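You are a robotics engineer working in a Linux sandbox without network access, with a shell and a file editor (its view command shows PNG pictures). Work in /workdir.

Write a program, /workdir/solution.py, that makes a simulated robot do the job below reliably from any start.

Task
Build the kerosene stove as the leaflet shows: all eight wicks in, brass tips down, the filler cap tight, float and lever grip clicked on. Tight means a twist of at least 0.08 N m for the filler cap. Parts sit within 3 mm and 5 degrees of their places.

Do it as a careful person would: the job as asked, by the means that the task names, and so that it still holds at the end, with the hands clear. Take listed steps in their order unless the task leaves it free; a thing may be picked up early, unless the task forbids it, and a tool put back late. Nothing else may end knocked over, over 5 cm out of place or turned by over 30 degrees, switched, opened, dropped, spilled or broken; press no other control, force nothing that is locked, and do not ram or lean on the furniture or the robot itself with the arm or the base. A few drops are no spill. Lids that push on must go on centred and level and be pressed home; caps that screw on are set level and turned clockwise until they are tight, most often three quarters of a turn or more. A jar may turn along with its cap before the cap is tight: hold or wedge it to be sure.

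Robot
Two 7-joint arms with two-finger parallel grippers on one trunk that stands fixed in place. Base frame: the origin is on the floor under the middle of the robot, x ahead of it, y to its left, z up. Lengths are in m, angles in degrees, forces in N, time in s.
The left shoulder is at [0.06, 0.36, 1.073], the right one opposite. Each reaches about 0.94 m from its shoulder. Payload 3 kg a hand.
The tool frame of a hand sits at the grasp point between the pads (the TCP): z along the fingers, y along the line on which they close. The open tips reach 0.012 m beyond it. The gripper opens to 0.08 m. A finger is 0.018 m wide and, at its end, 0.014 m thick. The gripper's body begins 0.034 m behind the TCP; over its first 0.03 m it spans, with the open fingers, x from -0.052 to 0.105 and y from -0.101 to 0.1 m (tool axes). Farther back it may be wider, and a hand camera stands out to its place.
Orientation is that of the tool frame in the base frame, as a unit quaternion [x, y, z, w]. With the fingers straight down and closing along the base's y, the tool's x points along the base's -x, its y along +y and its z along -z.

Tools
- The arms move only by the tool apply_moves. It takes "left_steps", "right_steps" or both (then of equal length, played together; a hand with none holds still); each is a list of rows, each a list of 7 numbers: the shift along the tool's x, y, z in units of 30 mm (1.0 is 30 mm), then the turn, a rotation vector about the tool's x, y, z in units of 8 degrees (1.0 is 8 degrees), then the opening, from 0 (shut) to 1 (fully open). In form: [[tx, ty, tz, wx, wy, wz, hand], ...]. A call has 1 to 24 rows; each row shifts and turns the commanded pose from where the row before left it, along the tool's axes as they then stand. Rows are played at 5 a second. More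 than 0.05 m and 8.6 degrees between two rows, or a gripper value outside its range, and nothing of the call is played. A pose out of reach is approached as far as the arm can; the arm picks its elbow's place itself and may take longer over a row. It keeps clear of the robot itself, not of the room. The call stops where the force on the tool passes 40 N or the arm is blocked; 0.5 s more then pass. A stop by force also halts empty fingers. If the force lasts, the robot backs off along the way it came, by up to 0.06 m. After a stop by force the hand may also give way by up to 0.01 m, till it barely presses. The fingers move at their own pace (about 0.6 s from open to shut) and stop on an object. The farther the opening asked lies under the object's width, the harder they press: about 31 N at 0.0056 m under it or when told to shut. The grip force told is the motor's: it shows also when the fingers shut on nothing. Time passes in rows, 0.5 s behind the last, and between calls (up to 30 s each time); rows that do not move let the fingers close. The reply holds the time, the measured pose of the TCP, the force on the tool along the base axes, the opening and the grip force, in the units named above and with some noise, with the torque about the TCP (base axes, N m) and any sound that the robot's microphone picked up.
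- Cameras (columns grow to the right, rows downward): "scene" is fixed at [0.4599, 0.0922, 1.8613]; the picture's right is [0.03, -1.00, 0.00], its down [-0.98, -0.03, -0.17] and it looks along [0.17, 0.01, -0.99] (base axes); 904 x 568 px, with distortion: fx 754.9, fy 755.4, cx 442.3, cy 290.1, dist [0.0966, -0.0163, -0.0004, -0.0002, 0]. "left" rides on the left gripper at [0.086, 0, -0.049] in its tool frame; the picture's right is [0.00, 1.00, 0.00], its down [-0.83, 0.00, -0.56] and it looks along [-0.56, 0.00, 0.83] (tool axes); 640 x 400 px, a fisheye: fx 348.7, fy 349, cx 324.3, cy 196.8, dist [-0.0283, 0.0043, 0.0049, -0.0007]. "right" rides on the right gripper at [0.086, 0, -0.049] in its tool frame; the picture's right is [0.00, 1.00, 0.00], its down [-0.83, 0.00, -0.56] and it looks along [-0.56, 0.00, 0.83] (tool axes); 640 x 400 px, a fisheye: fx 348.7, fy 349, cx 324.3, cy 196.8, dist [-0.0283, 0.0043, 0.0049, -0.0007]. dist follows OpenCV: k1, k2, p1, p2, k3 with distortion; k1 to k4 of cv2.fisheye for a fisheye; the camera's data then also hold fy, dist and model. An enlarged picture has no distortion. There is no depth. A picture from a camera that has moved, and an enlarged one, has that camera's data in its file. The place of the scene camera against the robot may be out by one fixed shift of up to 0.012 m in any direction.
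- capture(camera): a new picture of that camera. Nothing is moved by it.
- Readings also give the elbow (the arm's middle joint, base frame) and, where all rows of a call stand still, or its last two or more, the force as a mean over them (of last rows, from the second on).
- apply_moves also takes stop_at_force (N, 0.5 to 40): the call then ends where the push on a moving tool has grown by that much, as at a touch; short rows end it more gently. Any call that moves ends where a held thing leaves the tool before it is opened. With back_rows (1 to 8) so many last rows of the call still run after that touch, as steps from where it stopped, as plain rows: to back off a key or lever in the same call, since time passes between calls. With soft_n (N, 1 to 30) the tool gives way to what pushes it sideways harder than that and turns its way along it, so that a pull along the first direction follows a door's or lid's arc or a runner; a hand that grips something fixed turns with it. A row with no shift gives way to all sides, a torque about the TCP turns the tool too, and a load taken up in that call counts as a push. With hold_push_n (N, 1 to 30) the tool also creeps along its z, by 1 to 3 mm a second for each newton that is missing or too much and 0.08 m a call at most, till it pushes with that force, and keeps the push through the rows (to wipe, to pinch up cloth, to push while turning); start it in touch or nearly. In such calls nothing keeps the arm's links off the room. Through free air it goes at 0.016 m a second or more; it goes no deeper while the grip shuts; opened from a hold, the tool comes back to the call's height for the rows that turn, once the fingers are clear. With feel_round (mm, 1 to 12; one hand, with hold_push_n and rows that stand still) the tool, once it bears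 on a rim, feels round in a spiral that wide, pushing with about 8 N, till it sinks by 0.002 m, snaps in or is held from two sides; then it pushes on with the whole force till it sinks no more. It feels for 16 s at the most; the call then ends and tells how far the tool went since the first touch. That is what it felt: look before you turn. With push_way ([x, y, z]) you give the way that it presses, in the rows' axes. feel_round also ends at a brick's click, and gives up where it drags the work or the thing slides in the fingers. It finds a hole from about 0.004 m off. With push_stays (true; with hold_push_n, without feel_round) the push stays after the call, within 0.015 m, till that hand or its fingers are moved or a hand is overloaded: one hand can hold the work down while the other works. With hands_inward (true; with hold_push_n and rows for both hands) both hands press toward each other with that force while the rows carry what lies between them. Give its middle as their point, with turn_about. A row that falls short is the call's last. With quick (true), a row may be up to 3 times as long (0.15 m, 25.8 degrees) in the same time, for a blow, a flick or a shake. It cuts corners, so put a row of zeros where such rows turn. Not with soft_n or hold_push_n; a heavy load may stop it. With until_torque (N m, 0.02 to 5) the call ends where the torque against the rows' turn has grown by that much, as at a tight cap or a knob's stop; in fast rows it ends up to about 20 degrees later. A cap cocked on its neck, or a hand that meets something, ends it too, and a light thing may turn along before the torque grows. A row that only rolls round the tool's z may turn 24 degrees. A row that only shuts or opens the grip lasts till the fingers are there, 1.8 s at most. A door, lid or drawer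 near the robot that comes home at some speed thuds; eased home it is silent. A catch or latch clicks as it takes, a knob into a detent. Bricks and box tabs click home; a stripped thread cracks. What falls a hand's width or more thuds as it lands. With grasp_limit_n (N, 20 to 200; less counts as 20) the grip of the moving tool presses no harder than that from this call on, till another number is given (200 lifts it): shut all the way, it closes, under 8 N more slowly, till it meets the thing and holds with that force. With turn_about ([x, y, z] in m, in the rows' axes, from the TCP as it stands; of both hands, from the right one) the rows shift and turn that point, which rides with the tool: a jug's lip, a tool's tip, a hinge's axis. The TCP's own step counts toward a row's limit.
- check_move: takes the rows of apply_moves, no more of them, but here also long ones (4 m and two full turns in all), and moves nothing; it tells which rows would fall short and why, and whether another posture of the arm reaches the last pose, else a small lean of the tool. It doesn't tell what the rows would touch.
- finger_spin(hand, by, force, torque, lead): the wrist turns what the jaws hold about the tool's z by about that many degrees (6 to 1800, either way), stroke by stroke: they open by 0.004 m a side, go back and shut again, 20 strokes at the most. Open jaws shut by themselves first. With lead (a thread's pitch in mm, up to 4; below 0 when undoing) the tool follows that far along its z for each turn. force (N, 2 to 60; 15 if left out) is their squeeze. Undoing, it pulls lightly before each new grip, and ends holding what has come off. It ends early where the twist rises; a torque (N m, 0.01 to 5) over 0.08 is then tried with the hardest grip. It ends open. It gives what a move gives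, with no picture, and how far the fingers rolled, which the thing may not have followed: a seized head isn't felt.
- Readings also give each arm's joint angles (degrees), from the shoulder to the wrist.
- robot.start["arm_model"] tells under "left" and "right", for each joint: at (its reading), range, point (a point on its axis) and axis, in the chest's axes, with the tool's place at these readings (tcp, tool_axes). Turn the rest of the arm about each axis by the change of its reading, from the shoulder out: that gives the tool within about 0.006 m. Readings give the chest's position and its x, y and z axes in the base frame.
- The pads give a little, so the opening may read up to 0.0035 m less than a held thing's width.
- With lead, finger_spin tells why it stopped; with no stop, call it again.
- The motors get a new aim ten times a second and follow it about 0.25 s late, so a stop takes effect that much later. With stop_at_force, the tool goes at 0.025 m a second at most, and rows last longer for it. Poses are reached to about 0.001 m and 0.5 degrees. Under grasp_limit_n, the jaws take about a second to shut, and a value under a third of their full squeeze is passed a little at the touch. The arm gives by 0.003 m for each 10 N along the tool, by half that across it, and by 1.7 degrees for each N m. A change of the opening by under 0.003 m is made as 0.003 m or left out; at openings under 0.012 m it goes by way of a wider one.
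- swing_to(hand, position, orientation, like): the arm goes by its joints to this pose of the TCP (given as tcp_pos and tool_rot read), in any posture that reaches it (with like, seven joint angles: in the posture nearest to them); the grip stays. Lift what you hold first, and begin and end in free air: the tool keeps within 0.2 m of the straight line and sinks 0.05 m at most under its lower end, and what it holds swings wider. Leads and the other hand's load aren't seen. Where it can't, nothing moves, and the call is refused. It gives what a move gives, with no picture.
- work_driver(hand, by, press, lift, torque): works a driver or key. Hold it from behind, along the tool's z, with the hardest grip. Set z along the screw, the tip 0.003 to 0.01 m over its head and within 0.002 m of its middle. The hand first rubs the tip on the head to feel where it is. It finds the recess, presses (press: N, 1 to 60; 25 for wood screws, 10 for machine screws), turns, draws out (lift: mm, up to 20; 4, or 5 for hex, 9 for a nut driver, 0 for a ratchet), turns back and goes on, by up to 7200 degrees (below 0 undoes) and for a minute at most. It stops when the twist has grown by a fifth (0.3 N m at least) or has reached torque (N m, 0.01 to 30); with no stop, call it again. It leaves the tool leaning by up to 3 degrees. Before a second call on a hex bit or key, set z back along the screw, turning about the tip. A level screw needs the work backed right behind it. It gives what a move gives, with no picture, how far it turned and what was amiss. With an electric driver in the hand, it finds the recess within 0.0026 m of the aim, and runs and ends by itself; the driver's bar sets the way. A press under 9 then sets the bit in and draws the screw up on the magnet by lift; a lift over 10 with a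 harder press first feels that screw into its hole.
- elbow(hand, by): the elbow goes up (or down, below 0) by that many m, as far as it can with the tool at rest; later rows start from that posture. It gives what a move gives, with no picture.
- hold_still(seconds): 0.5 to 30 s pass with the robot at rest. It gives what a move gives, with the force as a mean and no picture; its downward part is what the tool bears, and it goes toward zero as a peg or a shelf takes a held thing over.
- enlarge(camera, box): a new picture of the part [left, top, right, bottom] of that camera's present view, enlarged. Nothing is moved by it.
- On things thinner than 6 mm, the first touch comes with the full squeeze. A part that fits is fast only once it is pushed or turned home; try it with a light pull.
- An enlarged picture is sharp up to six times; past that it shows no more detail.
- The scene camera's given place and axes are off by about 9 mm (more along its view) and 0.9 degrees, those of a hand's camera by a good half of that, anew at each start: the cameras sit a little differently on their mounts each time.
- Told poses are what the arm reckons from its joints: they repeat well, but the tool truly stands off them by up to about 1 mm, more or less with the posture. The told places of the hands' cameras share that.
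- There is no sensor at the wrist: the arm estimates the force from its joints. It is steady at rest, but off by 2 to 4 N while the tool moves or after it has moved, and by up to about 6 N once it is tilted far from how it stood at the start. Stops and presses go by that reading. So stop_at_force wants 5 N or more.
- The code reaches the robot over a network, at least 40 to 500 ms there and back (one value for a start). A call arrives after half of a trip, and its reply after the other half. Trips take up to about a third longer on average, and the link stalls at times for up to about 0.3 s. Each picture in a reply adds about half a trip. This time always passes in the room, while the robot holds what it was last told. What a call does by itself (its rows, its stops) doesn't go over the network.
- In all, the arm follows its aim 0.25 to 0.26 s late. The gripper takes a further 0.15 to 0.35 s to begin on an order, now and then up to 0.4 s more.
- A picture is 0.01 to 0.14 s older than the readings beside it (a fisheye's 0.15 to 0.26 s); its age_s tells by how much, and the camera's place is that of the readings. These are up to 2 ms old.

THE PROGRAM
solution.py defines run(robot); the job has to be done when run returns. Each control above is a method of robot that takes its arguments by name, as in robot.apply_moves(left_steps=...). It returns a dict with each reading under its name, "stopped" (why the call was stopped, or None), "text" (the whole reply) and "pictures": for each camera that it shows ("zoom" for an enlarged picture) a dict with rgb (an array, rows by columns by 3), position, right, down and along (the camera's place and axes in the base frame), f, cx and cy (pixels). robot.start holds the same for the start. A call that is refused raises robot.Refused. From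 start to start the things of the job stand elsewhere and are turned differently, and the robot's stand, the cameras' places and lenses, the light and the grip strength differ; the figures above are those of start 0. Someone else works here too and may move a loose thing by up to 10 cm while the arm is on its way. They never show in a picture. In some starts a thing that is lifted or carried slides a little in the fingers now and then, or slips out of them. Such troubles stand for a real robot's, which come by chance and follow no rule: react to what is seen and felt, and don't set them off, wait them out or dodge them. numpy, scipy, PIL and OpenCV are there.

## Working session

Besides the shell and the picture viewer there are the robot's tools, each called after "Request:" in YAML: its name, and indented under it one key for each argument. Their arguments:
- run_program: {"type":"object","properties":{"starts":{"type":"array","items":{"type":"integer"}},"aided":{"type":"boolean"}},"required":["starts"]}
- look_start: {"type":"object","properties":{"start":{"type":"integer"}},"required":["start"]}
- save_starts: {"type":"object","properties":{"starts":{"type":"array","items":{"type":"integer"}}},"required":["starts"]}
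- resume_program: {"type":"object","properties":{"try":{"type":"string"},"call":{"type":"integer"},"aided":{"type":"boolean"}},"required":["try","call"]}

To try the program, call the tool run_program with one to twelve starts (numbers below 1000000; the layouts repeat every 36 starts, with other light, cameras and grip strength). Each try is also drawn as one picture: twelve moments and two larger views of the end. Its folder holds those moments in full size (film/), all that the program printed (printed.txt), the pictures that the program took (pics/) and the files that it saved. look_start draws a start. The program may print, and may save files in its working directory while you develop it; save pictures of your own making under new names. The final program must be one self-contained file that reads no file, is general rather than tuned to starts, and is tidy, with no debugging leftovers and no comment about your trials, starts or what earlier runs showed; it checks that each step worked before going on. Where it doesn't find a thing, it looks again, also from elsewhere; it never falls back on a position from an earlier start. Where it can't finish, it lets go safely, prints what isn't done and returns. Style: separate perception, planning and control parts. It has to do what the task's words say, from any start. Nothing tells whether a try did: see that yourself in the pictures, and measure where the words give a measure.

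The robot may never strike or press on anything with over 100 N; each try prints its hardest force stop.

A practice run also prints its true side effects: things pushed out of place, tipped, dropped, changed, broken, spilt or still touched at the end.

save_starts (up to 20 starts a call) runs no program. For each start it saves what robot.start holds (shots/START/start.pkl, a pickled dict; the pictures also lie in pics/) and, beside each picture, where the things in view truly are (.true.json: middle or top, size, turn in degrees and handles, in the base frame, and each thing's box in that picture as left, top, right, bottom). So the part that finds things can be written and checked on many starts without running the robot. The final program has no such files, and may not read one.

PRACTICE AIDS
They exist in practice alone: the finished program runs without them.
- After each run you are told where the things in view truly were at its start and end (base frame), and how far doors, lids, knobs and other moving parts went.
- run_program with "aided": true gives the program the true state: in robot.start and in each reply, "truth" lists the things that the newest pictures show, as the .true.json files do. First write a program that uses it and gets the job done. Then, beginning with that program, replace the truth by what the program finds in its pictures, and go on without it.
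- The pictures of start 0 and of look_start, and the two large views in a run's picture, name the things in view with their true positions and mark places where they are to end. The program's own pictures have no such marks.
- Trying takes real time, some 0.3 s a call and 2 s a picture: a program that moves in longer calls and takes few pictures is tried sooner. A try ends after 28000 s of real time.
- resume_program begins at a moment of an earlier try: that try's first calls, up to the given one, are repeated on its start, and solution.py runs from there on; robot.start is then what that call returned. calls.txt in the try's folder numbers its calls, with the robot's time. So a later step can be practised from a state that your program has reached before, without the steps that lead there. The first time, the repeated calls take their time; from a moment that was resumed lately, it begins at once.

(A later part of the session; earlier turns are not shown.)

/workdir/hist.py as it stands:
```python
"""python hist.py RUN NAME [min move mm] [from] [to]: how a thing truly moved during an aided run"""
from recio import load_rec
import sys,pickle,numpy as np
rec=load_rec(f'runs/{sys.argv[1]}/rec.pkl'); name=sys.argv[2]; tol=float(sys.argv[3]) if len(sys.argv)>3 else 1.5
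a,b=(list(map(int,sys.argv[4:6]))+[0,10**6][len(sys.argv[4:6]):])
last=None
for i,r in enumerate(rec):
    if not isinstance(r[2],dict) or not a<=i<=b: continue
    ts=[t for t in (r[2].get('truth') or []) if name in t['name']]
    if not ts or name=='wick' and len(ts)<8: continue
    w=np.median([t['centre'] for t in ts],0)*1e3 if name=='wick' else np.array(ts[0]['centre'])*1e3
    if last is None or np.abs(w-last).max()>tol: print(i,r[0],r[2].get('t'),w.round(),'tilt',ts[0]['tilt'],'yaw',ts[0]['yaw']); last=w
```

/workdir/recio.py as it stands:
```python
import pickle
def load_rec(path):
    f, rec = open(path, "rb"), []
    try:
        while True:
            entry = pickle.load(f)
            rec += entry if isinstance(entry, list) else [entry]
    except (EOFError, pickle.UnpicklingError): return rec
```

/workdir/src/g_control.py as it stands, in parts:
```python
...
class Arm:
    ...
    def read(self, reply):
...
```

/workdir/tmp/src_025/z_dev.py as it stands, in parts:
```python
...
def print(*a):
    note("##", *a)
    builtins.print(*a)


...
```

```bash
cd /workdir && grep -n -B22 -A6 'pot stand has slipped' runs/026_start206/log.txt | cut -c1-260; python hist.py 026_start206 'pot stand' | head -20; grep 'FOUND pot' runs/026_start206/log.txt | head -5 | cut -c1-200
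```

```text
926-TANK tank 0.72 () moved [0.1, 0.1, 0.0] by 0.0 yaw -0.0 
927-  879 enlar r {'box': [192, 103, 497, 400]}    
928-  880 enlar l {'box': [211, 178, 329, 296]}    
929-  881 enlar l {'box': [244, 264, 290, 310]}    
930-  LIKELIEST [0.65, 0.11]
931-SEAT flame plate 0.65 (2,) moved [-0.8, -0.3, -0.8] by 0.6 yaw -10.0 [true1: err [-0.6, 0.1, -0.1] tilt 0 vs 0.2]
932-DONE flame plate [-0.53, -0.13, 0.34] 0.19 False
933-MOVE pot stand pot stand left 0.7 63/-4>29/-0 final=True
934-  882 apply r  n12 t1318.1 [0.4396, -0.4594, 1.0907] yaw-120 tilt-28 q[33, -51, -53, 149, -14, 58, -64] F[-0.9, -1.1, -0.5] Tz-0.06 w0.0241   
935-  883 swing r  n0 t1320.7 [0.4398, -0.4599, 1.0899] yaw-120 tilt-28 q[-26, -30, 0, 148, 31, 64, -100] F[-0.9, 0.0, -0.8] Tz-0.03 w0.0241   
936-  884 apply r  n1 t1322.3 [0.4398, -0.4599, 1.09] yaw-120 tilt-28 q[-26, -30, 0, 148, 31, 64, -100] F[-0.9, 0.0, -0.9] Tz-0.01 w0.0801   
937-  885 apply l  n1 t1323.7 [0.4404, 0.4602, 1.0902] yaw120 tilt-28 q[-26, -30, 0, 148, 31, 64, -101] F[0.4, -0.1, -0.6] Tz-0.12 w0.0599   
938-  887 apply l  n15 t1327.8 [0.5941, 0.3784, 0.9235] yaw63 tilt-4 q[-14, 10, 11, 130, 5, 40, -124] F[-1.1, -0.5, 0.4] Tz-0.07 w0.0599   
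939-  889 enlar l {'box': [229, 0, 640, 384]}    
940-CONFIRM pot stand 0.81 () moved [-0.2, 0.1, -0.0] by 0.0 yaw 0.2 [true1: err [-1.4, -0.3, -0.6] tilt 5 vs 4.9]
941-  890 apply l {'stop_at_force': 12} n1 t1330.6 [0.5953, 0.3788, 0.9195] yaw63 tilt-4 q[-14, 11, 11, 130, 5, 40, -124] F[-0.9, -0.2, 1.3] Tz-0.03 w0.0599   
942-  891 apply l {'stop_at_force': 12} n3 t1332.0 [0.5935, 0.379, 0.9104] yaw63 tilt-5 q[-14, 12, 11, 130, 5, 39, -124] F[-0.6, -0.3, 0.8] Tz-0.09 w0.0599   
943-  892 apply l {'stop_at_force': 12} n6 t1334.3 [0.5943, 0.3782, 0.8763] yaw63 tilt-4 q[-13, 16, 10, 131, 3, 34, -123] F[0.3, -0.6, 0.4] Tz-0.01 w0.0599   
944-  893 apply l {'stop_at_force': 12} n3 t1335.7 [0.5946, 0.3789, 0.8718] yaw63 tilt-4 q[-13, 16, 10, 131, 4, 33, -123] F[-1.5, -0.8, 0.2] Tz-0.09 w0.0599   
945-  894 apply l  n1 t1337.6 [0.5943, 0.379, 0.8718] yaw63 tilt-4 q[-13, 16, 10, 131, 4, 33, -123] F[-1.3, 0.0, 0.4] Tz-0.03 w0.0459   
946-  895 apply l  n3 t1339.1 [0.594, 0.3793, 0.8909] yaw63 tilt-5 q[-14, 14, 11, 130, 5, 36, -124] F[-0.7, -0.2, -4.4] Tz-0.04 w0.0459   
947-  897 apply l  n11 t1342.7 [0.5939, 0.3781, 1.0719] yaw63 tilt-5 q[-14, -2, 11, 121, 6, 61, -124] F[-0.3, -0.9, -0.3] Tz-0.01 w0.0 STOP stopped in row 11 (left hand): the held thing left the tool; the commanded pose is now the measured one HEARD thud 
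948:## Taking stock: the pot stand has slipped out of the fingers
949-  899 apply l  n14 t1346.6 [0.5564, -0.0023, 1.1097] yaw-30 tilt22 q[9, 0, 28, 120, -3, 38, -172] F[0.3, 0.0, -0.2] Tz-0.04 w0.0   
950-  901 enlar l {'box': [326, 0, 639, 229]}    
951-  902 enlar l {'box': [152, 0, 496, 333]}    
952-  903 enlar l {'box': [25, 100, 326, 400]}    
953-  905 apply l  n7 t1351.8 [0.5557, 0.2347, 1.1107] yaw-15 tilt22 q[0, -18, 14, 139, 8, 37, -187] F[0.1, -1.2, 0.4] Tz-0.05 w0.0   
954-  907 enlar l {'box': [347, 0, 640, 273]}    
0 start 0.0 [625. 195. 821.] tilt 0 yaw -87.0
126 apply_moves 261.0 [624. 196. 839.] tilt 0 yaw -87.0
128 apply_moves 262.9 [624. 197. 872.] tilt 0 yaw -87.0
129 apply_moves 264.8 [656. 337. 872.] tilt 1 yaw -60.0
130 apply_moves 267.1 [656. 336. 836.] tilt 1 yaw -60.0
136 apply_moves 273.9 [656. 335. 832.] tilt 0 yaw -59.0
137 apply_moves 275.2 [655. 336. 827.] tilt 0 yaw -59.0
138 apply_moves 276.6 [656. 336. 823.] tilt 0 yaw -59.0
139 apply_moves 278.0 [658. 342. 814.] tilt 5 yaw -57.0
894 apply_moves 1337.6 [656. 343. 814.] tilt 5 yaw -57.0
895 apply_moves 1339.1 [656. 342. 833.] tilt 5 yaw -57.0
897 apply_moves 1342.7 [776. 379. 849.] tilt 124 yaw -119.0
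898 check_move None [904. 389. 811.] tilt 179 yaw -130.0
FOUND pot stand [0.77, 0.25] [0, 0] [624.62, 194.82, 820.1] [true1: err [-0.4, -0.2, -0.9] tilt 0 vs 0.0]
FOUND pot stand [0.12] [0] None 
FOUND pot stand [0.87, 0.11, 0.09, 0.1, 0.1, 0.09] [5, 0, 0, 0, 0, 0] [656.82, 341.61, 813.36] [true1: err [-1.2, -0.4, -0.6] tilt 5 vs 4.9]
FOUND pot stand [] [] None 
FOUND pot stand [0.06] [0] None 
```

View /workdir/runs/026_start206/film.png

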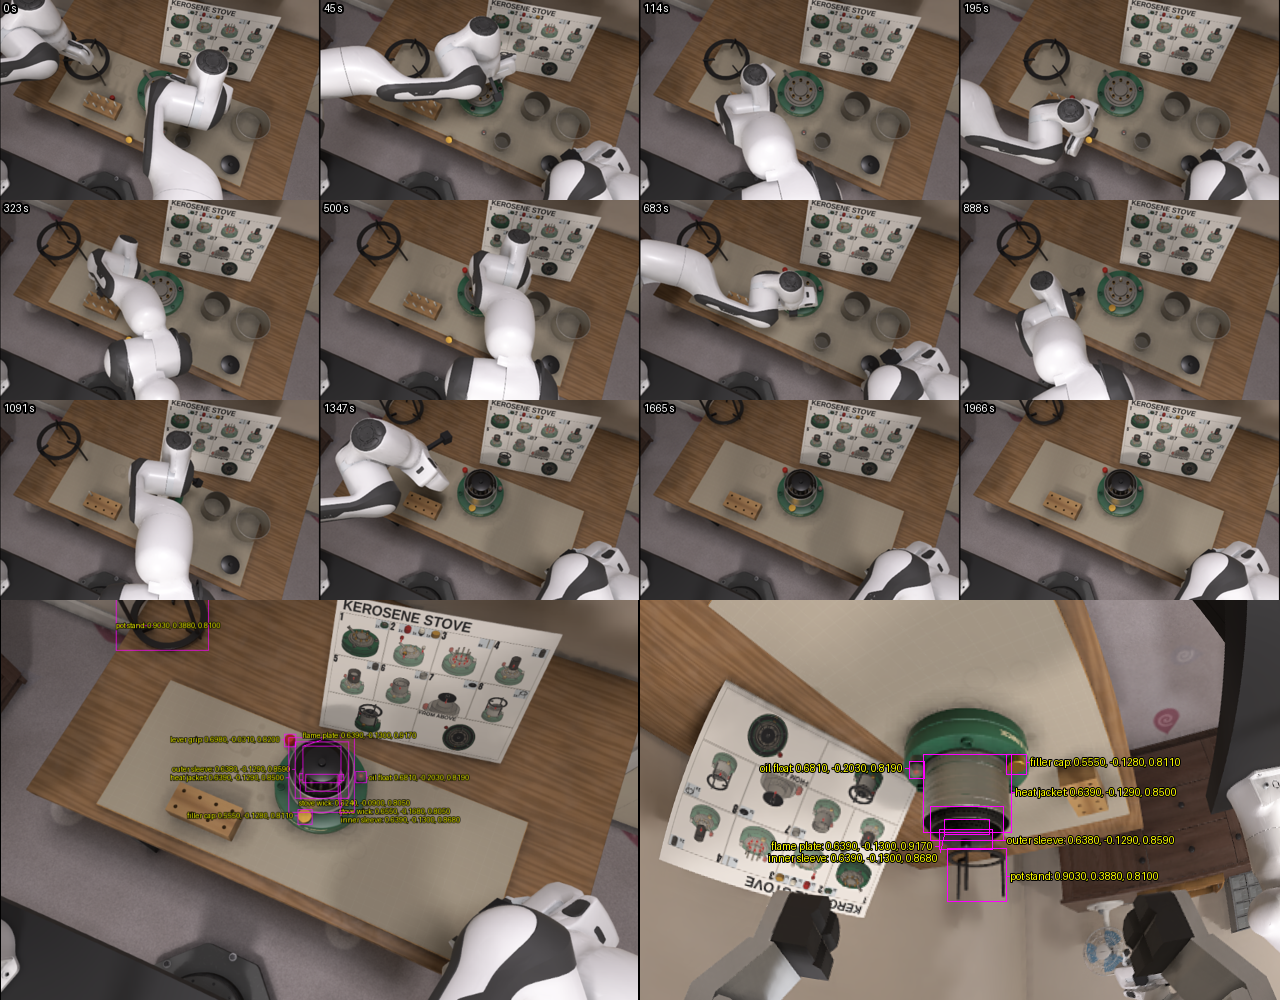

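```bash
cd /workdir && cat hist.py; for f in $(grep -l 'slipped out\|has turned' runs/0[12]*/log.txt); do echo "== $f"; grep -B4 'slipped out\|has turned' $f | grep -v '^CONF\|^--' | sed 's/q\[[^]]*\]//' | cut -c1-170; done
```

```text
"""python hist.py RUN NAME [min move mm] [from] [to]: how a thing truly moved during an aided run"""
from recio import load_rec
import sys,pickle,numpy as np
rec=load_rec(f'runs/{sys.argv[1]}/rec.pkl'); name=sys.argv[2]; tol=float(sys.argv[3]) if len(sys.argv)>3 else 1.5
a,b=(list(map(int,sys.argv[4:6]))+[0,10**6][len(sys.argv[4:6]):])
last=None
for i,r in enumerate(rec):
    if not isinstance(r[2],dict) or not a<=i<=b: continue
    ts=[t for t in (r[2].get('truth') or []) if name in t['name']]
    if not ts or name=='wick' and len(ts)<8: continue
    w=np.median([t['centre'] for t in ts],0)*1e3 if name=='wick' else np.array(ts[0]['centre'])*1e3
    if last is None or np.abs(w-last).max()>tol: print(i,r[0],r[2].get('t'),w.round(),'tilt',ts[0]['tilt'],'yaw',ts[0]['yaw']); last=w
== runs/021_start114/log.txt
  1054 apply l {'stop_at_force': 12} n3 t2019.7 [0.6788, 0.2703, 0.8827] yaw22 tilt-0  F[-3.7, -0.2, 1.5] Tz0.05 w0.06   
  1055 apply l  n1 t2022.0 [0.6784, 0.2709, 0.8828] yaw22 tilt0  F[-7.0, 0.0, 3.5] Tz0.02 w0.0461   
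  1056 apply l  n3 t2024.1 [0.6788, 0.2707, 0.9012] yaw22 tilt-0  F[-2.2, 0.2, -3.6] Tz-0.07 w0.0461   
  1058 apply l  n10 t2027.0 [0.6781, 0.2703, 0.9781] yaw22 tilt0  F[-2.2, 0.6, 1.5] Tz-0.04 w0.0 STOP stopped in row 5 (left hand): the held thing left the tool; the comm
## Taking stock: the pot stand has slipped out of the fingers
== runs/024_start166/log.txt
  777 apply r {'stop_at_force': 12} n3 t1184.5 [0.5239, -0.3351, 0.8336] yaw-40 tilt0  F[-0.2, 0.2, 1.5] Tz0.19 w0.08   
  778 apply r  n1 t1186.3 [0.524, -0.3351, 0.8336] yaw-40 tilt0  F[-0.2, 0.5, 1.2] Tz0.15 w0.0642   
  779 apply r  n3 t1187.8 [0.5236, -0.3346, 0.8522] yaw-40 tilt0  F[-1.2, 0.2, -2.4] Tz-0.14 w0.0642   
  781 apply r  n7 t1189.9 [0.5243, -0.3347, 0.9283] yaw-40 tilt0  F[0.3, -1.1, -1.3] Tz-0.06 w0.0064 STOP stopped in row 5 (right hand): the held thing left the tool; the
## Taking stock: the inner sleeve has slipped out of the fingers
== runs/025_start158/log.txt
  802 apply r {'stop_at_force': 10} n13 t1242.6 [0.7491, -0.2501, 0.8468] yaw-20 tilt0  F[0.4, -0.8, 2.2] Tz-0.21 w0.0019   
  803 apply r {'stop_at_force': 10} n3 t1244.0 [0.7493, -0.251, 0.8415] yaw-20 tilt-0  F[-1.1, -0.9, 2.8] Tz0.0 w0.0019   
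  804 apply r  n1 t1245.3 [0.7494, -0.251, 0.8416] yaw-20 tilt-0  F[-0.9, -1.1, 2.0] Tz0.08 w0.0058   
  805 apply r  n4 t1246.8 [0.749, -0.2506, 0.8701] yaw-20 tilt-0  F[-1.5, -2.0, 1.7] Tz-0.41 w0.0058   
## Taking stock: the outer sleeve has turned in the fingers
== runs/025_start163/log.txt
  166 apply l {'stop_at_force': 12} n3 t294.4 [0.6013, -0.0584, 0.8328] yaw-10 tilt0  F[-1.3, -0.6, 2.4] Tz0.14 w0.0799   
  167 apply l  n1 t296.4 [0.6013, -0.0586, 0.833] yaw-10 tilt-0  F[-1.6, -0.4, 0.3] Tz0.09 w0.0646   
  168 apply l  n3 t297.7 [0.6009, -0.0592, 0.8522] yaw-10 tilt-0  F[-0.7, -0.8, -1.6] Tz-0.11 w0.0646   
  170 apply l  n7 t299.8 [0.6011, -0.059, 0.921] yaw-10 tilt0  F[-1.7, -1.4, 0.7] Tz-0.06 w0.0254 STOP stopped in row 5 (left hand): the held thing left the tool; the com
## Taking stock: the inner sleeve has slipped out of the fingers
== runs/026_start147/log.txt
  1061 apply r {'stop_at_force': 12} n3 t1761.4 [0.5509, -0.1747, 0.8335] yaw-60 tilt-0  F[-0.3, 0.9, 0.7] Tz0.15 w0.08   
  1062 apply r  n1 t1763.2 [0.551, -0.1748, 0.8334] yaw-60 tilt-0  F[-0.1, 1.1, 0.8] Tz0.17 w0.0651   
  1063 apply r  n3 t1764.5 [0.5505, -0.175, 0.8521] yaw-60 tilt-0  F[0.0, 0.4, -0.3] Tz-0.15 w0.0651   
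  1065 apply r  n7 t1766.5 [0.551, -0.1751, 0.9417] yaw-60 tilt-0  F[-0.2, 1.1, 0.9] Tz-0.2 w0.0552 STOP stopped in row 6 (right hand): the held thing left the tool; the 
## Taking stock: the inner sleeve has slipped out of the fingers
  1173 apply r {'stop_at_force': 12} n3 t1902.3 [0.738, -0.4398, 0.8342] yaw-20 tilt0  F[-0.4, 1.0, 0.1] Tz0.15 w0.0147   
  1174 apply r  n1 t1903.4 [0.7381, -0.4399, 0.8356] yaw-20 tilt0  F[0.8, 0.6, 0.2] Tz0.02 w0.0023   
  1175 apply r  n3 t1904.7 [0.7385, -0.4403, 0.8539] yaw-20 tilt0  F[-1.0, 1.1, -0.9] Tz-0.16 w0.0023   
  1177 apply r  n10 t1907.6 [0.7376, -0.4397, 1.0218] yaw-20 tilt0  F[0.0, 2.2, 0.2] Tz-0.09 w0.0 STOP stopped in row 10 (right hand): the held thing left the tool; the c
## Taking stock: the heat jacket has slipped out of the fingers
== runs/026_start205/log.txt
  738 apply r {'stop_at_force': 10} n14 t999.7 [0.7481, -0.226, 0.8473] yaw150 tilt0  F[-0.6, 0.9, 0.1] Tz-0.03 w0.0015   
  739 apply r {'stop_at_force': 10} n3 t1001.0 [0.7471, -0.2256, 0.8421] yaw150 tilt0  F[-0.1, 0.3, 0.9] Tz-0.11 w0.0015   
  740 apply r  n1 t1002.3 [0.7471, -0.2256, 0.8421] yaw150 tilt0  F[-0.3, 0.3, 0.2] Tz-0.11 w0.0067   
  741 apply r  n4 t1003.8 [0.7475, -0.2259, 0.8689] yaw150 tilt0  F[-0.6, -0.3, -2.9] Tz0.0 w0.0067   
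## Taking stock: the outer sleeve has turned in the fingers
== runs/026_start206/log.txt
  893 apply l {'stop_at_force': 12} n3 t1335.7 [0.5946, 0.3789, 0.8718] yaw63 tilt-4  F[-1.5, -0.8, 0.2] Tz-0.09 w0.0599   
  894 apply l  n1 t1337.6 [0.5943, 0.379, 0.8718] yaw63 tilt-4  F[-1.3, 0.0, 0.4] Tz-0.03 w0.0459   
  895 apply l  n3 t1339.1 [0.594, 0.3793, 0.8909] yaw63 tilt-5  F[-0.7, -0.2, -4.4] Tz-0.04 w0.0459   
  897 apply l  n11 t1342.7 [0.5939, 0.3781, 1.0719] yaw63 tilt-5  F[-0.3, -0.9, -0.3] Tz-0.01 w0.0 STOP stopped in row 11 (left hand): the held thing left the tool; the c
## Taking stock: the pot stand has slipped out of the fingers
== runs/026_start210/log.txt
  894 apply r {'stop_at_force': 12} n3 t1444.1 [0.5402, -0.4449, 0.7727] yaw160 tilt-0  F[-1.2, 0.3, 0.6] Tz0.0 w0.0283   
  895 apply r  n1 t1445.6 [0.54, -0.4448, 0.7726] yaw160 tilt0  F[-1.2, 0.5, 0.6] Tz0.01 w0.0139   
  896 apply r  n3 t1447.0 [0.5401, -0.4453, 0.7916] yaw160 tilt0  F[-0.6, 0.9, -0.2] Tz-0.21 w0.0139   
  898 apply r  n10 t1449.6 [0.5386, -0.4449, 0.9023] yaw160 tilt0  F[1.0, 0.4, 0.6] Tz-0.04 w0.0 STOP stopped in row 7 (right hand): the held thing left the tool; the com
## Taking stock: the flame plate has slipped out of the fingers
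== runs/026_start214/log.txt
HELD outer sleeve 0.84 (2,) moved [-0.7, -0.8, -5.9] by 1.4 yaw 0.2 [true1: err [0.1, 0.7, 0.4] tilt 2 vs 1.5]
  874 apply r  n6 t1194.6 [0.7136, -0.0733, 1.0264] yaw149 tilt-0  F[0.5, 0.4, -0.9] Tz-0.1 w0.001   
  875 apply r  n4 t1196.0 [0.6998, -0.0618, 1.0259] yaw130 tilt-0  F[0.6, 0.0, 1.2] Tz-0.05 w0.001   
  876 apply r {'stop_at_force': 15} n7 t1197.3 [0.7, -0.0616, 1.0101] yaw129 tilt-0  F[0.8, -1.5, 1.2] Tz-0.04 w0.0 STOP stopped in row 3 (right hand): the held thing lef
## Taking stock: the outer sleeve has slipped out of the fingers
```

```bash
cd /workdir && for x in "021_start114 stand" "024_start166 inner" "025_start163 inner" "026_start147 inner" "026_start147 jacket" "026_start210 plate" "026_start214 outer" "026_start205 outer"; do echo "== $x"; python hist.py $x | head -9; done; grep -B32 -A3 'outer sleeve has slipped' runs/026_start214/log.txt | sed 's/q\[[^]]*\]//' | cut -c1-170;  grep -B14 -A1 'outer sleeve has turned' runs/026_start205/log.txt | sed 's/q\[[^]]*\]//' | cut -c1-170
```

```text
== 021_start114 stand
0 start 0.0 [704. 205. 821.] tilt 0 yaw 22.0
1056 apply_moves 2024.1 [703. 206. 840.] tilt 0 yaw 22.0
1058 apply_moves 2027.0 [684. 256. 821.] tilt 0 yaw 22.0
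1094 apply_moves 2094.2 [683. 256. 839.] tilt 0 yaw 21.0
1096 apply_moves 2098.1 [ 684.  258. 1007.] tilt 0 yaw 21.0
1097 apply_moves 2101.1 [ 689.  -77. 1009.] tilt 1 yaw 28.0
1098 apply_moves 2106.6 [689. -77. 898.] tilt 0 yaw 28.0
1105 apply_moves 2117.5 [688. -79. 894.] tilt 0 yaw 28.0
1106 apply_moves 2119.2 [688. -78. 884.] tilt 0 yaw 29.0
== 024_start166 inner
0 start 0.0 [ 510. -100.  796.] tilt 0 yaw -90.0
167 apply_moves 305.2 [ 510. -101.  814.] tilt 0 yaw -90.0
169 apply_moves 307.7 [ 510. -100.  906.] tilt 0 yaw -90.0
170 apply_moves 309.9 [ 524. -334.  908.] tilt 0 yaw -120.0
171 apply_moves 314.5 [ 524. -335.  811.] tilt 0 yaw -120.0
177 apply_moves 321.0 [ 524. -334.  807.] tilt 0 yaw -120.0
178 apply_moves 322.4 [ 523. -334.  801.] tilt 0 yaw -120.0
179 apply_moves 323.3 [ 524. -335.  798.] tilt 1 yaw -120.0
180 apply_moves 324.7 [ 524. -335.  796.] tilt 0 yaw -120.0
== 025_start163 inner
0 start 0.0 [602. -59. 796.] tilt 0 yaw 155.0
168 apply_moves 297.7 [602. -59. 815.] tilt 0 yaw 155.0
170 apply_moves 299.8 [602. -57. 796.] tilt 0 yaw 159.0
224 apply_moves 408.3 [602. -57. 815.] tilt 0 yaw 159.0
226 apply_moves 411.0 [602. -56. 954.] tilt 0 yaw 159.0
227 apply_moves 414.2 [683. 444. 953.] tilt 1 yaw 159.0
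228 apply_moves 420.5 [684. 444. 810.] tilt 1 yaw 159.0
234 apply_moves 425.1 [684. 444. 805.] tilt 0 yaw 159.0
235 apply_moves 426.0 [683. 445. 802.] tilt 0 yaw 159.0
== 026_start147 inner
0 start 0.0 [ 552. -176.  796.] tilt 0 yaw 71.0
1063 apply_moves 1764.5 [ 551. -176.  815.] tilt 0 yaw 71.0
1065 apply_moves 1766.5 [ 551. -177.  796.] tilt 0 yaw 70.0
1102 apply_moves 1820.8 [ 551. -177.  815.] tilt 0 yaw 70.0
1104 apply_moves 1823.2 [ 550. -177.  923.] tilt 0 yaw 70.0
1105 apply_moves 1825.3 [738. -30. 925.] tilt 1 yaw 90.0
1106 apply_moves 1826.7 [739. -30. 911.] tilt 1 yaw 90.0
1113 apply_moves 1832.3 [738. -31. 907.] tilt 0 yaw 90.0
1114 apply_moves 1833.6 [740. -30. 898.] tilt 0 yaw 90.0
== 026_start147 jacket
0 start 0.0 [ 760. -380.  792.] tilt 0 yaw -90.0
1175 apply_moves 1904.7 [ 760. -381.  810.] tilt 0 yaw -90.0
1177 apply_moves 1907.6 [ 718. -504.  803.] tilt 2 yaw -89.0
1178 apply_moves 1911.4 [ 718. -525.  787.] tilt 5 yaw -90.0
1213 apply_moves 1960.3 [ 717. -523.  805.] tilt 6 yaw -91.0
1215 apply_moves 1963.4 [ 716. -523.  974.] tilt 6 yaw -91.0
1216 apply_moves 1966.7 [737. -30. 977.] tilt 1 yaw -51.0
1217 apply_moves 1968.5 [737. -30. 952.] tilt 1 yaw -51.0
1224 apply_moves 1974.5 [740. -31. 949.] tilt 0 yaw -50.0
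== 026_start210 plate
0 start 0.0 [ 539. -445.  761.] tilt 0 yaw -29.0
896 apply_moves 1447.0 [ 539. -445.  781.] tilt 0 yaw -29.0
898 apply_moves 1449.6 [ 538. -445.  761.] tilt 0 yaw -32.0
937 apply_moves 1519.1 [ 538. -446.  781.] tilt 0 yaw -32.0
939 apply_moves 1522.4 [ 537. -446.  949.] tilt 0 yaw -32.0
940 apply_moves 1525.3 [691. -79. 949.] tilt 0 yaw -44.0
941 apply_moves 1526.8 [690. -79. 939.] tilt 0 yaw -44.0
948 apply_moves 1533.5 [690. -78. 935.] tilt 0 yaw -44.0
949 apply_moves 1535.0 [690. -78. 926.] tilt 0 yaw -44.0
== 026_start214 outer
0 start 0.0 [ 770. -220.  794.] tilt 0 yaw -90.0
863 apply_moves 1180.5 [ 770. -220.  813.] tilt 0 yaw -90.0
865 apply_moves 1183.3 [ 770. -220.  981.] tilt 0 yaw -90.0
866 apply_moves 1185.5 [739. -30. 974.] tilt 1 yaw -130.0
867 apply_moves 1189.1 [740. -31. 902.] tilt 2 yaw -130.0
874 apply_moves 1194.6 [739. -30. 974.] tilt 2 yaw -130.0
876 apply_moves 1197.3 [740. -29. 859.] tilt 0 yaw -163.0
== 026_start205 outer
0 start 0.0 [ 720. -270.  794.] tilt 0 yaw -90.0
732 apply_moves 988.4 [ 726. -260.  805.] tilt 13 yaw -90.0
733 apply_moves 991.2 [ 720. -269.  918.] tilt 0 yaw -91.0
736 apply_moves 993.4 [ 721. -270.  915.] tilt 0 yaw -91.0
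737 apply_moves 994.7 [ 722. -270.  904.] tilt 0 yaw -91.0
738 apply_moves 999.7 [ 722. -270.  799.] tilt 0 yaw -91.0
739 apply_moves 1001.0 [ 721. -270.  794.] tilt 0 yaw -91.0
778 apply_moves 1061.6 [ 721. -270.  816.] tilt 1 yaw -92.0
780 apply_moves 1064.5 [ 720. -270.  983.] tilt 1 yaw -92.0
TANK tank 0.79 () moved [-0.1, -0.2, -0.0] by 0.0 yaw 0.1 
  849 enlar r {'box': [180, 65, 463, 348]}    
  850 enlar l {'box': [268, 164, 390, 286]}    
  851 enlar l {'box': [296, 220, 362, 286]}    
  LIKELIEST [0.85, 0.27]
SEAT inner sleeve 0.85 (2,) moved [0.5, -1.0, -1.5] by 0.6 yaw 30.2 [true1: err [-0.3, 0.2, 0.1] tilt 0 vs 0.1]
DONE inner sleeve [0.07, -0.42, -0.04] 0.12 False
MOVE outer sleeve outer sleeve right 2.2 -170/-0>149/0 final=True
  852 apply r  n1 t1167.1 [0.7401, -0.0282, 0.9453] yaw-131 tilt1  F[1.6, -0.5, 0.5] Tz-0.29 w0.0148   cpu1.2
  854 apply r  n7 t1169.4 [0.7805, -0.2697, 0.9385] yaw-170 tilt-0  F[-0.1, -1.9, 1.9] Tz0.03 w0.0148   
  855 apply r  n8 t1171.6 [0.7811, -0.2698, 0.8665] yaw-170 tilt-0  F[-0.6, -1.8, 2.5] Tz0.0 w0.0148   
  857 enlar r {'box': [262, 35, 596, 368]}    
CONFIRM outer sleeve 0.77 () moved [-1.0, 0.4, 0.0] by 0.0 yaw -0.0 [true1: err [-0.0, 0.6, 0.2] tilt 0 vs 0.0]
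  858 apply r {'stop_at_force': 12} n3 t1174.3 [0.7787, -0.2704, 0.8629] yaw-170 tilt0  F[1.3, -0.3, 2.6] Tz-0.07 w0.0148   
  859 apply r {'stop_at_force': 12} n3 t1175.5 [0.7785, -0.2699, 0.8525] yaw-170 tilt-0  F[0.5, -1.6, 0.5] Tz-0.02 w0.0148   
  860 apply r {'stop_at_force': 12} n3 t1176.7 [0.7788, -0.2696, 0.846] yaw-170 tilt-0  F[-0.2, 0.4, 3.4] Tz0.01 w0.0148   
  861 apply r {'stop_at_force': 12} n3 t1178.0 [0.7793, -0.2704, 0.8407] yaw-170 tilt0  F[1.3, 0.6, 2.0] Tz0.04 w0.0148   
  862 apply r  n1 t1179.2 [0.7793, -0.2702, 0.8408] yaw-170 tilt0  F[1.3, 0.8, 2.1] Tz0.03 w0.0013   
  863 apply r  n3 t1180.5 [0.779, -0.2699, 0.8592] yaw-170 tilt0  F[-0.7, 0.9, -1.8] Tz-0.17 w0.0013   
  865 apply r  n10 t1183.3 [0.7792, -0.2701, 1.0277] yaw-170 tilt0  F[0.6, 1.4, -0.3] Tz-0.06 w0.0013   
  866 apply r  n7 t1185.5 [0.7143, -0.0731, 1.0268] yaw150 tilt-0  F[-1.6, 1.2, 0.5] Tz-0.04 w0.001   
  867 apply r {'stop_at_force': 15} n8 t1189.1 [0.7145, -0.0735, 0.9543] yaw149 tilt-0  F[-0.1, -1.6, 0.8] Tz0.04 w0.001   
  869 enlar r {'box': [246, 0, 555, 289]}    
TANK tank 0.67 () moved [0.4, 0.2, -0.0] by 0.0 yaw 0.1 
  870 enlar r {'box': [267, 62, 623, 400]}    
  871 enlar l {'box': [268, 164, 391, 286]}    
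  872 enlar l {'box': [289, 227, 371, 309]}    
  LIKELIEST [0.23, 0.23, 0.84]
HELD outer sleeve 0.84 (2,) moved [-0.7, -0.8, -5.9] by 1.4 yaw 0.2 [true1: err [0.1, 0.7, 0.4] tilt 2 vs 1.5]
  874 apply r  n6 t1194.6 [0.7136, -0.0733, 1.0264] yaw149 tilt-0  F[0.5, 0.4, -0.9] Tz-0.1 w0.001   
  875 apply r  n4 t1196.0 [0.6998, -0.0618, 1.0259] yaw130 tilt-0  F[0.6, 0.0, 1.2] Tz-0.05 w0.001   
  876 apply r {'stop_at_force': 15} n7 t1197.3 [0.7, -0.0616, 1.0101] yaw129 tilt-0  F[0.8, -1.5, 1.2] Tz-0.04 w0.0 STOP stopped in row 3 (right hand): the held thing lef
## Taking stock: the outer sleeve has slipped out of the fingers
  877 apply r  n16 t1201.3 [0.44, -0.46, 1.0884] yaw-120 tilt-28  F[0.2, 1.4, -0.1] Tz-0.11 w0.0   
  878 swing r  n0 t1203.1 [0.4399, -0.4596, 1.0901] yaw-120 tilt-28  F[-1.8, 1.3, 0.9] Tz-0.13 w0.0   
  879 apply r  n1 t1204.8 [0.4399, -0.4597, 1.0901] yaw-120 tilt-28  F[-1.8, 1.2, 0.7] Tz-0.13 w0.0801   
  727 apply r {'stop_at_force': 12} n1 t981.8 [0.7458, -0.2246, 0.8649] yaw150 tilt0  F[0.0, 0.1, 0.6] Tz-0.05 w0.0144   
  728 apply r {'stop_at_force': 12} n3 t983.0 [0.7466, -0.2251, 0.8554] yaw150 tilt0  F[-0.7, 0.5, 0.2] Tz0.02 w0.0144   
  729 apply r {'stop_at_force': 12} n3 t984.3 [0.7463, -0.2246, 0.847] yaw150 tilt-0  F[-0.3, -0.1, 2.7] Tz0.03 w0.0144   
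  730 apply r {'stop_at_force': 12} n3 t985.6 [0.7457, -0.2248, 0.8409] yaw150 tilt0  F[-0.9, 0.6, 0.4] Tz0.01 w0.0144   
  731 apply r  n1 t986.9 [0.7459, -0.2248, 0.8411] yaw150 tilt0  F[-0.3, 0.4, 0.7] Tz0.05 w0.0015   
  732 apply r  n4 t988.4 [0.7466, -0.2246, 0.8635] yaw150 tilt0  F[-1.5, 1.4, -1.0] Tz-0.13 w0.0048   
  733 apply r  n10 t991.2 [0.7461, -0.2251, 0.9661] yaw150 tilt0  F[0.2, 0.3, -2.1] Tz0.08 w0.0015   
  735 apply r {'stop_at_force': 15} n1 t992.5 [0.7475, -0.226, 0.9662] yaw150 tilt0  F[-0.4, 0.6, -1.3] Tz0.07 w0.0015   
  736 apply r {'stop_at_force': 10} n1 t993.4 [0.7478, -0.2258, 0.9626] yaw150 tilt0  F[-0.3, 0.5, -0.6] Tz0.22 w0.0015   
  737 apply r {'stop_at_force': 10} n3 t994.7 [0.7478, -0.2258, 0.9525] yaw150 tilt0  F[-1.1, -0.3, 0.5] Tz0.16 w0.0015   
  738 apply r {'stop_at_force': 10} n14 t999.7 [0.7481, -0.226, 0.8473] yaw150 tilt0  F[-0.6, 0.9, 0.1] Tz-0.03 w0.0015   
  739 apply r {'stop_at_force': 10} n3 t1001.0 [0.7471, -0.2256, 0.8421] yaw150 tilt0  F[-0.1, 0.3, 0.9] Tz-0.11 w0.0015   
  740 apply r  n1 t1002.3 [0.7471, -0.2256, 0.8421] yaw150 tilt0  F[-0.3, 0.3, 0.2] Tz-0.11 w0.0067   
  741 apply r  n4 t1003.8 [0.7475, -0.2259, 0.8689] yaw150 tilt0  F[-0.6, -0.3, -2.9] Tz0.0 w0.0067   
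## Taking stock: the outer sleeve has turned in the fingers
  742 apply r {'stop_at_force': 15} n15 t1009.1 [0.7464, -0.2261, 0.9815] yaw150 tilt0  F[-1.1, 0.4, -1.0] Tz-0.04 w0.0067   
```

```bash
cd /workdir && grep -B40 -A1 'float does not keep' runs/026_start209/log.txt | sed 's/q\[[^]]*\]//' | grep -v enlar | cut -c1-170; echo; grep -B10 -A1 'did not close on the inner' runs/026_start212/log.txt | sed 's/q\[[^]]*\]//' | cut -c1-170; python hist.py 026_start212 inner | head -5
```

```text
  LIKELIEST [0.47, 0.54, 0.55]
HELD float 0.54 (2,) moved [-0.3, 1.9, 0.0] by 0.3 yaw 0.1 [true1: err [-0.0, 1.1, -0.3] tilt 0 vs 0.5]
  237 apply r {'stop_at_force': 15} n1 t408.8 [0.7373, -0.1574, 0.8585] yaw-78 tilt-40  F[0.4, 0.3, -2.1] Tz-0.01 w0.0186   
TANK tank 0.55 () moved [3.1, -2.4, -0.0] by 0.0 yaw 0.3 
  LIKELIEST [0.38, 0.38, 0.4]
HELD float 0.38 (2,) moved [0.0, -0.2, 0.0] by 0.1 yaw 0.0 [true1: err [-0.4, 1.7, 0.6] tilt 1 vs 0.4]
  244 apply r {'stop_at_force': 15} n1 t413.4 [0.7396, -0.1598, 0.8583] yaw-79 tilt-40  F[-2.1, 1.1, -1.8] Tz-0.17 w0.0186   
TANK tank 0.59 () moved [4.2, -8.9, -0.0] by 0.0 yaw -1.5 
  LIKELIEST [0.5, 0.48, 0.49]
HELD float 0.5 (1,) moved [-0.0, -0.1, -0.0] by 0.1 yaw 0.0 [true1: err [-0.7, 1.4, 0.2] tilt 0 vs 0.3]
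  251 apply r  n4 t418.4 [0.7403, -0.1595, 0.8947] yaw-78 tilt-40  F[-2.0, -0.9, -1.2] Tz-0.11 w0.0186   
  252 apply r  n1 t419.3 [0.7427, -0.1694, 0.8947] yaw-79 tilt-40  F[-1.2, 0.3, -1.2] Tz-0.05 w0.0186   
  253 apply r {'stop_at_force': 15} n5 t421.5 [0.7428, -0.1697, 0.8589] yaw-79 tilt-40  F[-0.4, -0.4, 2.0] Tz0.03 w0.0186   
TANK tank 0.52 () moved [2.4, -0.3, 0.0] by 0.0 yaw 1.1 
  LIKELIEST [0.54, 0.52, 0.54]
HELD float 0.54 (1,) moved [0.0, -0.1, -0.0] by 0.0 yaw -0.0 [true1: err [-0.5, 1.5, -0.0] tilt 0 vs 0.2]
  259 apply r  n3 t426.0 [0.7432, -0.1698, 0.8693] yaw-79 tilt-40  F[0.4, 0.5, -0.7] Tz0.08 w0.0186   
  261 apply r  n3 t427.6 [0.7429, -0.1694, 0.895] yaw-79 tilt-40  F[-1.1, 0.1, -1.2] Tz-0.12 w0.0186   
  262 apply r  n15 t431.4 [0.4835, -0.0819, 0.896] yaw-40 tilt56  F[3.6, -1.7, -1.8] Tz0.0 w0.0186   
  263 apply r {'stop_at_force': 15} n10 t436.4 [0.4839, -0.0832, 0.7882] yaw-40 tilt56  F[5.0, -0.9, -1.5] Tz-0.1 w0.0186   
  264 apply r {'stop_at_force': 10} n1 t437.3 [0.4838, -0.0828, 0.7839] yaw-40 tilt56  F[2.9, -1.2, -2.4] Tz-0.09 w0.0186   
  265 apply r {'stop_at_force': 10} n3 t438.6 [0.4833, -0.0839, 0.7745] yaw-40 tilt56  F[4.2, -0.7, 0.7] Tz0.03 w0.0186   
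  266 apply r {'stop_at_force': 10} n1 t439.5 [0.4839, -0.0831, 0.7734] yaw-40 tilt56  F[3.5, -1.7, -0.8] Tz0.01 w0.0186   
  267 apply r {'stop_at_force': 10} n3 t440.8 [0.4843, -0.0829, 0.7686] yaw-40 tilt56  F[2.9, -0.2, -1.3] Tz0.02 w0.0186   
  268 apply r  n1 t442.1 [0.4843, -0.0829, 0.7687] yaw-40 tilt56  F[2.8, -0.2, -1.3] Tz0.03 w0.0306   
  269 apply r  n5 t443.9 [0.4849, -0.0834, 0.8066] yaw-40 tilt56  F[3.0, -0.9, -1.3] Tz0.03 w0.0306   
## Taking stock: the float does not keep still in the fingers
  270 apply r {'stop_at_force': 15} n21 t451.7 [0.4856, -0.0828, 0.9792] yaw-40 tilt56  F[3.8, -2.6, -2.3] Tz-0.11 w0.0306   

  721 apply l  n1 t1028.5 [0.8276, 0.0546, 0.9124] yaw-20 tilt10  F[1.1, 1.3, 0.6] Tz-0.3 w0.0798   
  723 apply l  n8 t1031.0 [0.5958, -0.1315, 0.87] yaw0 tilt0  F[1.7, 1.8, -0.4] Tz-0.03 w0.0798   
  725 enlar l {'box': [179, 58, 480, 358]}    
CONFIRM inner sleeve 0.86 () moved [-1.3, 0.5, 0.0] by 0.0 yaw -0.0 [true1: err [-1.4, 1.0, -0.4] tilt 0 vs 0.0]
  726 apply l {'stop_at_force': 12} n3 t1034.0 [0.5936, -0.1289, 0.8657] yaw0 tilt0  F[2.2, 0.3, 1.1] Tz-0.09 w0.0798   
  727 apply l {'stop_at_force': 12} n3 t1035.3 [0.5931, -0.1281, 0.8554] yaw0 tilt0  F[0.9, 0.8, 0.6] Tz-0.27 w0.0798   
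  728 apply l {'stop_at_force': 12} n4 t1036.8 [0.5933, -0.1285, 0.8386] yaw-0 tilt-0  F[2.5, 0.7, 0.1] Tz0.01 w0.0798   
  729 apply l {'stop_at_force': 12} n3 t1038.1 [0.5936, -0.1295, 0.8332] yaw0 tilt0  F[1.8, 0.3, 1.2] Tz0.05 w0.0798   
  730 apply l  n1 t1039.8 [0.5938, -0.1294, 0.8332] yaw0 tilt0  F[1.9, 0.2, 1.2] Tz0.05 w0.0   
  731 apply l  n1 t1041.5 [0.5938, -0.1294, 0.8332] yaw0 tilt0  F[1.9, 0.2, 1.1] Tz0.05 w0.08   
## Taking stock: the fingers did not close on the inner sleeve
  732 apply l {'stop_at_force': 15} n18 t1048.3 [0.5939, -0.1291, 0.9809] yaw0 tilt0  F[2.5, -0.2, 0.5] Tz-0.09 w0.08   
0 start 0.0 [ 594. -129.  796.] tilt 0 yaw 14.0
726 apply_moves 1034.0 [ 671. -139.  796.] tilt 0 yaw 14.0
727 apply_moves 1035.3 [ 683. -140.  796.] tilt 0 yaw 14.0
767 apply_moves 1101.6 [ 683. -140.  815.] tilt 0 yaw 14.0
769 apply_moves 1104.0 [ 683. -140.  923.] tilt 0 yaw 14.0
```

```bash
cd /workdir && cat > tmp/q.py <<'E'
import glob,re,numpy as np
n=0
for f in sorted(glob.glob('runs/0[12]*/log.txt')):
    if f<'runs/016': continue
    L=open(f).read()
    out=[]
    for m in re.finditer(r'HELD (.*?) (0\.\d+) \(\d,\) moved (\[.*?\]) by ([\d.]+)',L):
        v=np.array(eval(m.group(3)))
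        if np.linalg.norm(v)>2.3 or float(m.group(4))>3: out.append(f"{m.group(1)} {v.tolist()} {m.group(4)}")
    ev=re.findall(r'## Taking stock: the (.*?) has (slipped|turned)',L)
    if out or ev: print(f[5:-8],out,ev)
E
python < tmp/q.py | cut -c1-330
```

```text
019_start52 ['heat jacket [-2.1, 0.8, -11.3] 3.8'] []
020_start73 ['wick [2.4, -1.0, 0.6] 0.1', 'outer sleeve [1.6, 0.6, 1.8] 1.3'] []
020_start81 ['lever grip [-0.9, -1.6, 1.6] 0.8', 'float [0.5, -0.3, 1.1] 4.5'] []
020_start98 ['pot stand [-0.7, 0.3, -3.6] 1.6'] []
021_start114 [] [('pot stand', 'slipped')]
021_start115 ['float [0.4, -0.7, -4.0] 0.4'] []
021_start116 ['pot stand [-2.1, -0.6, -2.3] 0.5'] []
021_start121 ['lever grip [1.2, -1.5, 0.0] 8.0', 'inner sleeve [-3.4, 2.7, 0.5] 5.6', 'heat jacket [-3.4, 3.1, 0.8] 7.7', 'heat jacket [-3.6, 2.9, -0.5] 7.0', 'heat jacket [-1.5, -1.6, -7.3] 2.1', 'heat jacket [-2.2, -0.1, 0.2] 3.3', 'heat jacket [-0.8, -2.7, -8.8] 2.9', 'heat jacket [0.0, -4.5, -12.8] 5.3'] []
024_start164 ['float [0.1, 0.6, 0.7] 3.1', 'heat jacket [-1.5, 1.2, -1.3] 1.1'] []
024_start166 [] [('inner sleeve', 'slipped')]
025_start154 ['pot stand [3.9, 2.7, 1.3] 0.2'] []
025_start156 ['heat jacket [-0.6, -1.7, -2.4] 2.3'] []
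025_start158 [] [('outer sleeve', 'turned')]
025_start163 ['filler cap [0.7, -0.1, -5.6] 1.5', 'pot stand [7.8, 5.2, 1.4] 2.6'] [('inner sleeve', 'slipped')]
025_start165 ['float [-0.4, -1.1, -3.2] 0.1', 'float [1.8, 3.1, -1.2] 3.4', 'flame plate [0.8, 0.2, -6.0] 0.6'] []
026_start147 ['outer sleeve [0.1, -1.0, -6.0] 1.2'] [('inner sleeve', 'slipped'), ('heat jacket', 'slipped')]
026_start187 ['float [0.1, -0.2, -2.6] 0.3'] []
026_start205 ['heat jacket [1.2, -1.8, -0.9] 0.8'] [('outer sleeve', 'turned')]
026_start206 ['wick [0.0, -2.1, 1.2] 0.3'] [('pot stand', 'slipped')]
026_start207 ['float [-1.3, 1.6, -2.1] 1.5'] []
026_start208 ['lever grip [-0.5, 0.5, -0.2] 4.4', 'float [-0.3, -0.5, -3.0] 1.1', 'flame plate [-0.3, -0.2, -2.3] 0.1'] []
026_start210 ['float [-0.2, -2.0, -2.0] 0.9'] [('flame plate', 'slipped')]
026_start214 ['outer sleeve [-0.7, -0.8, -5.9] 1.4'] [('outer sleeve', 'slipped')]
```

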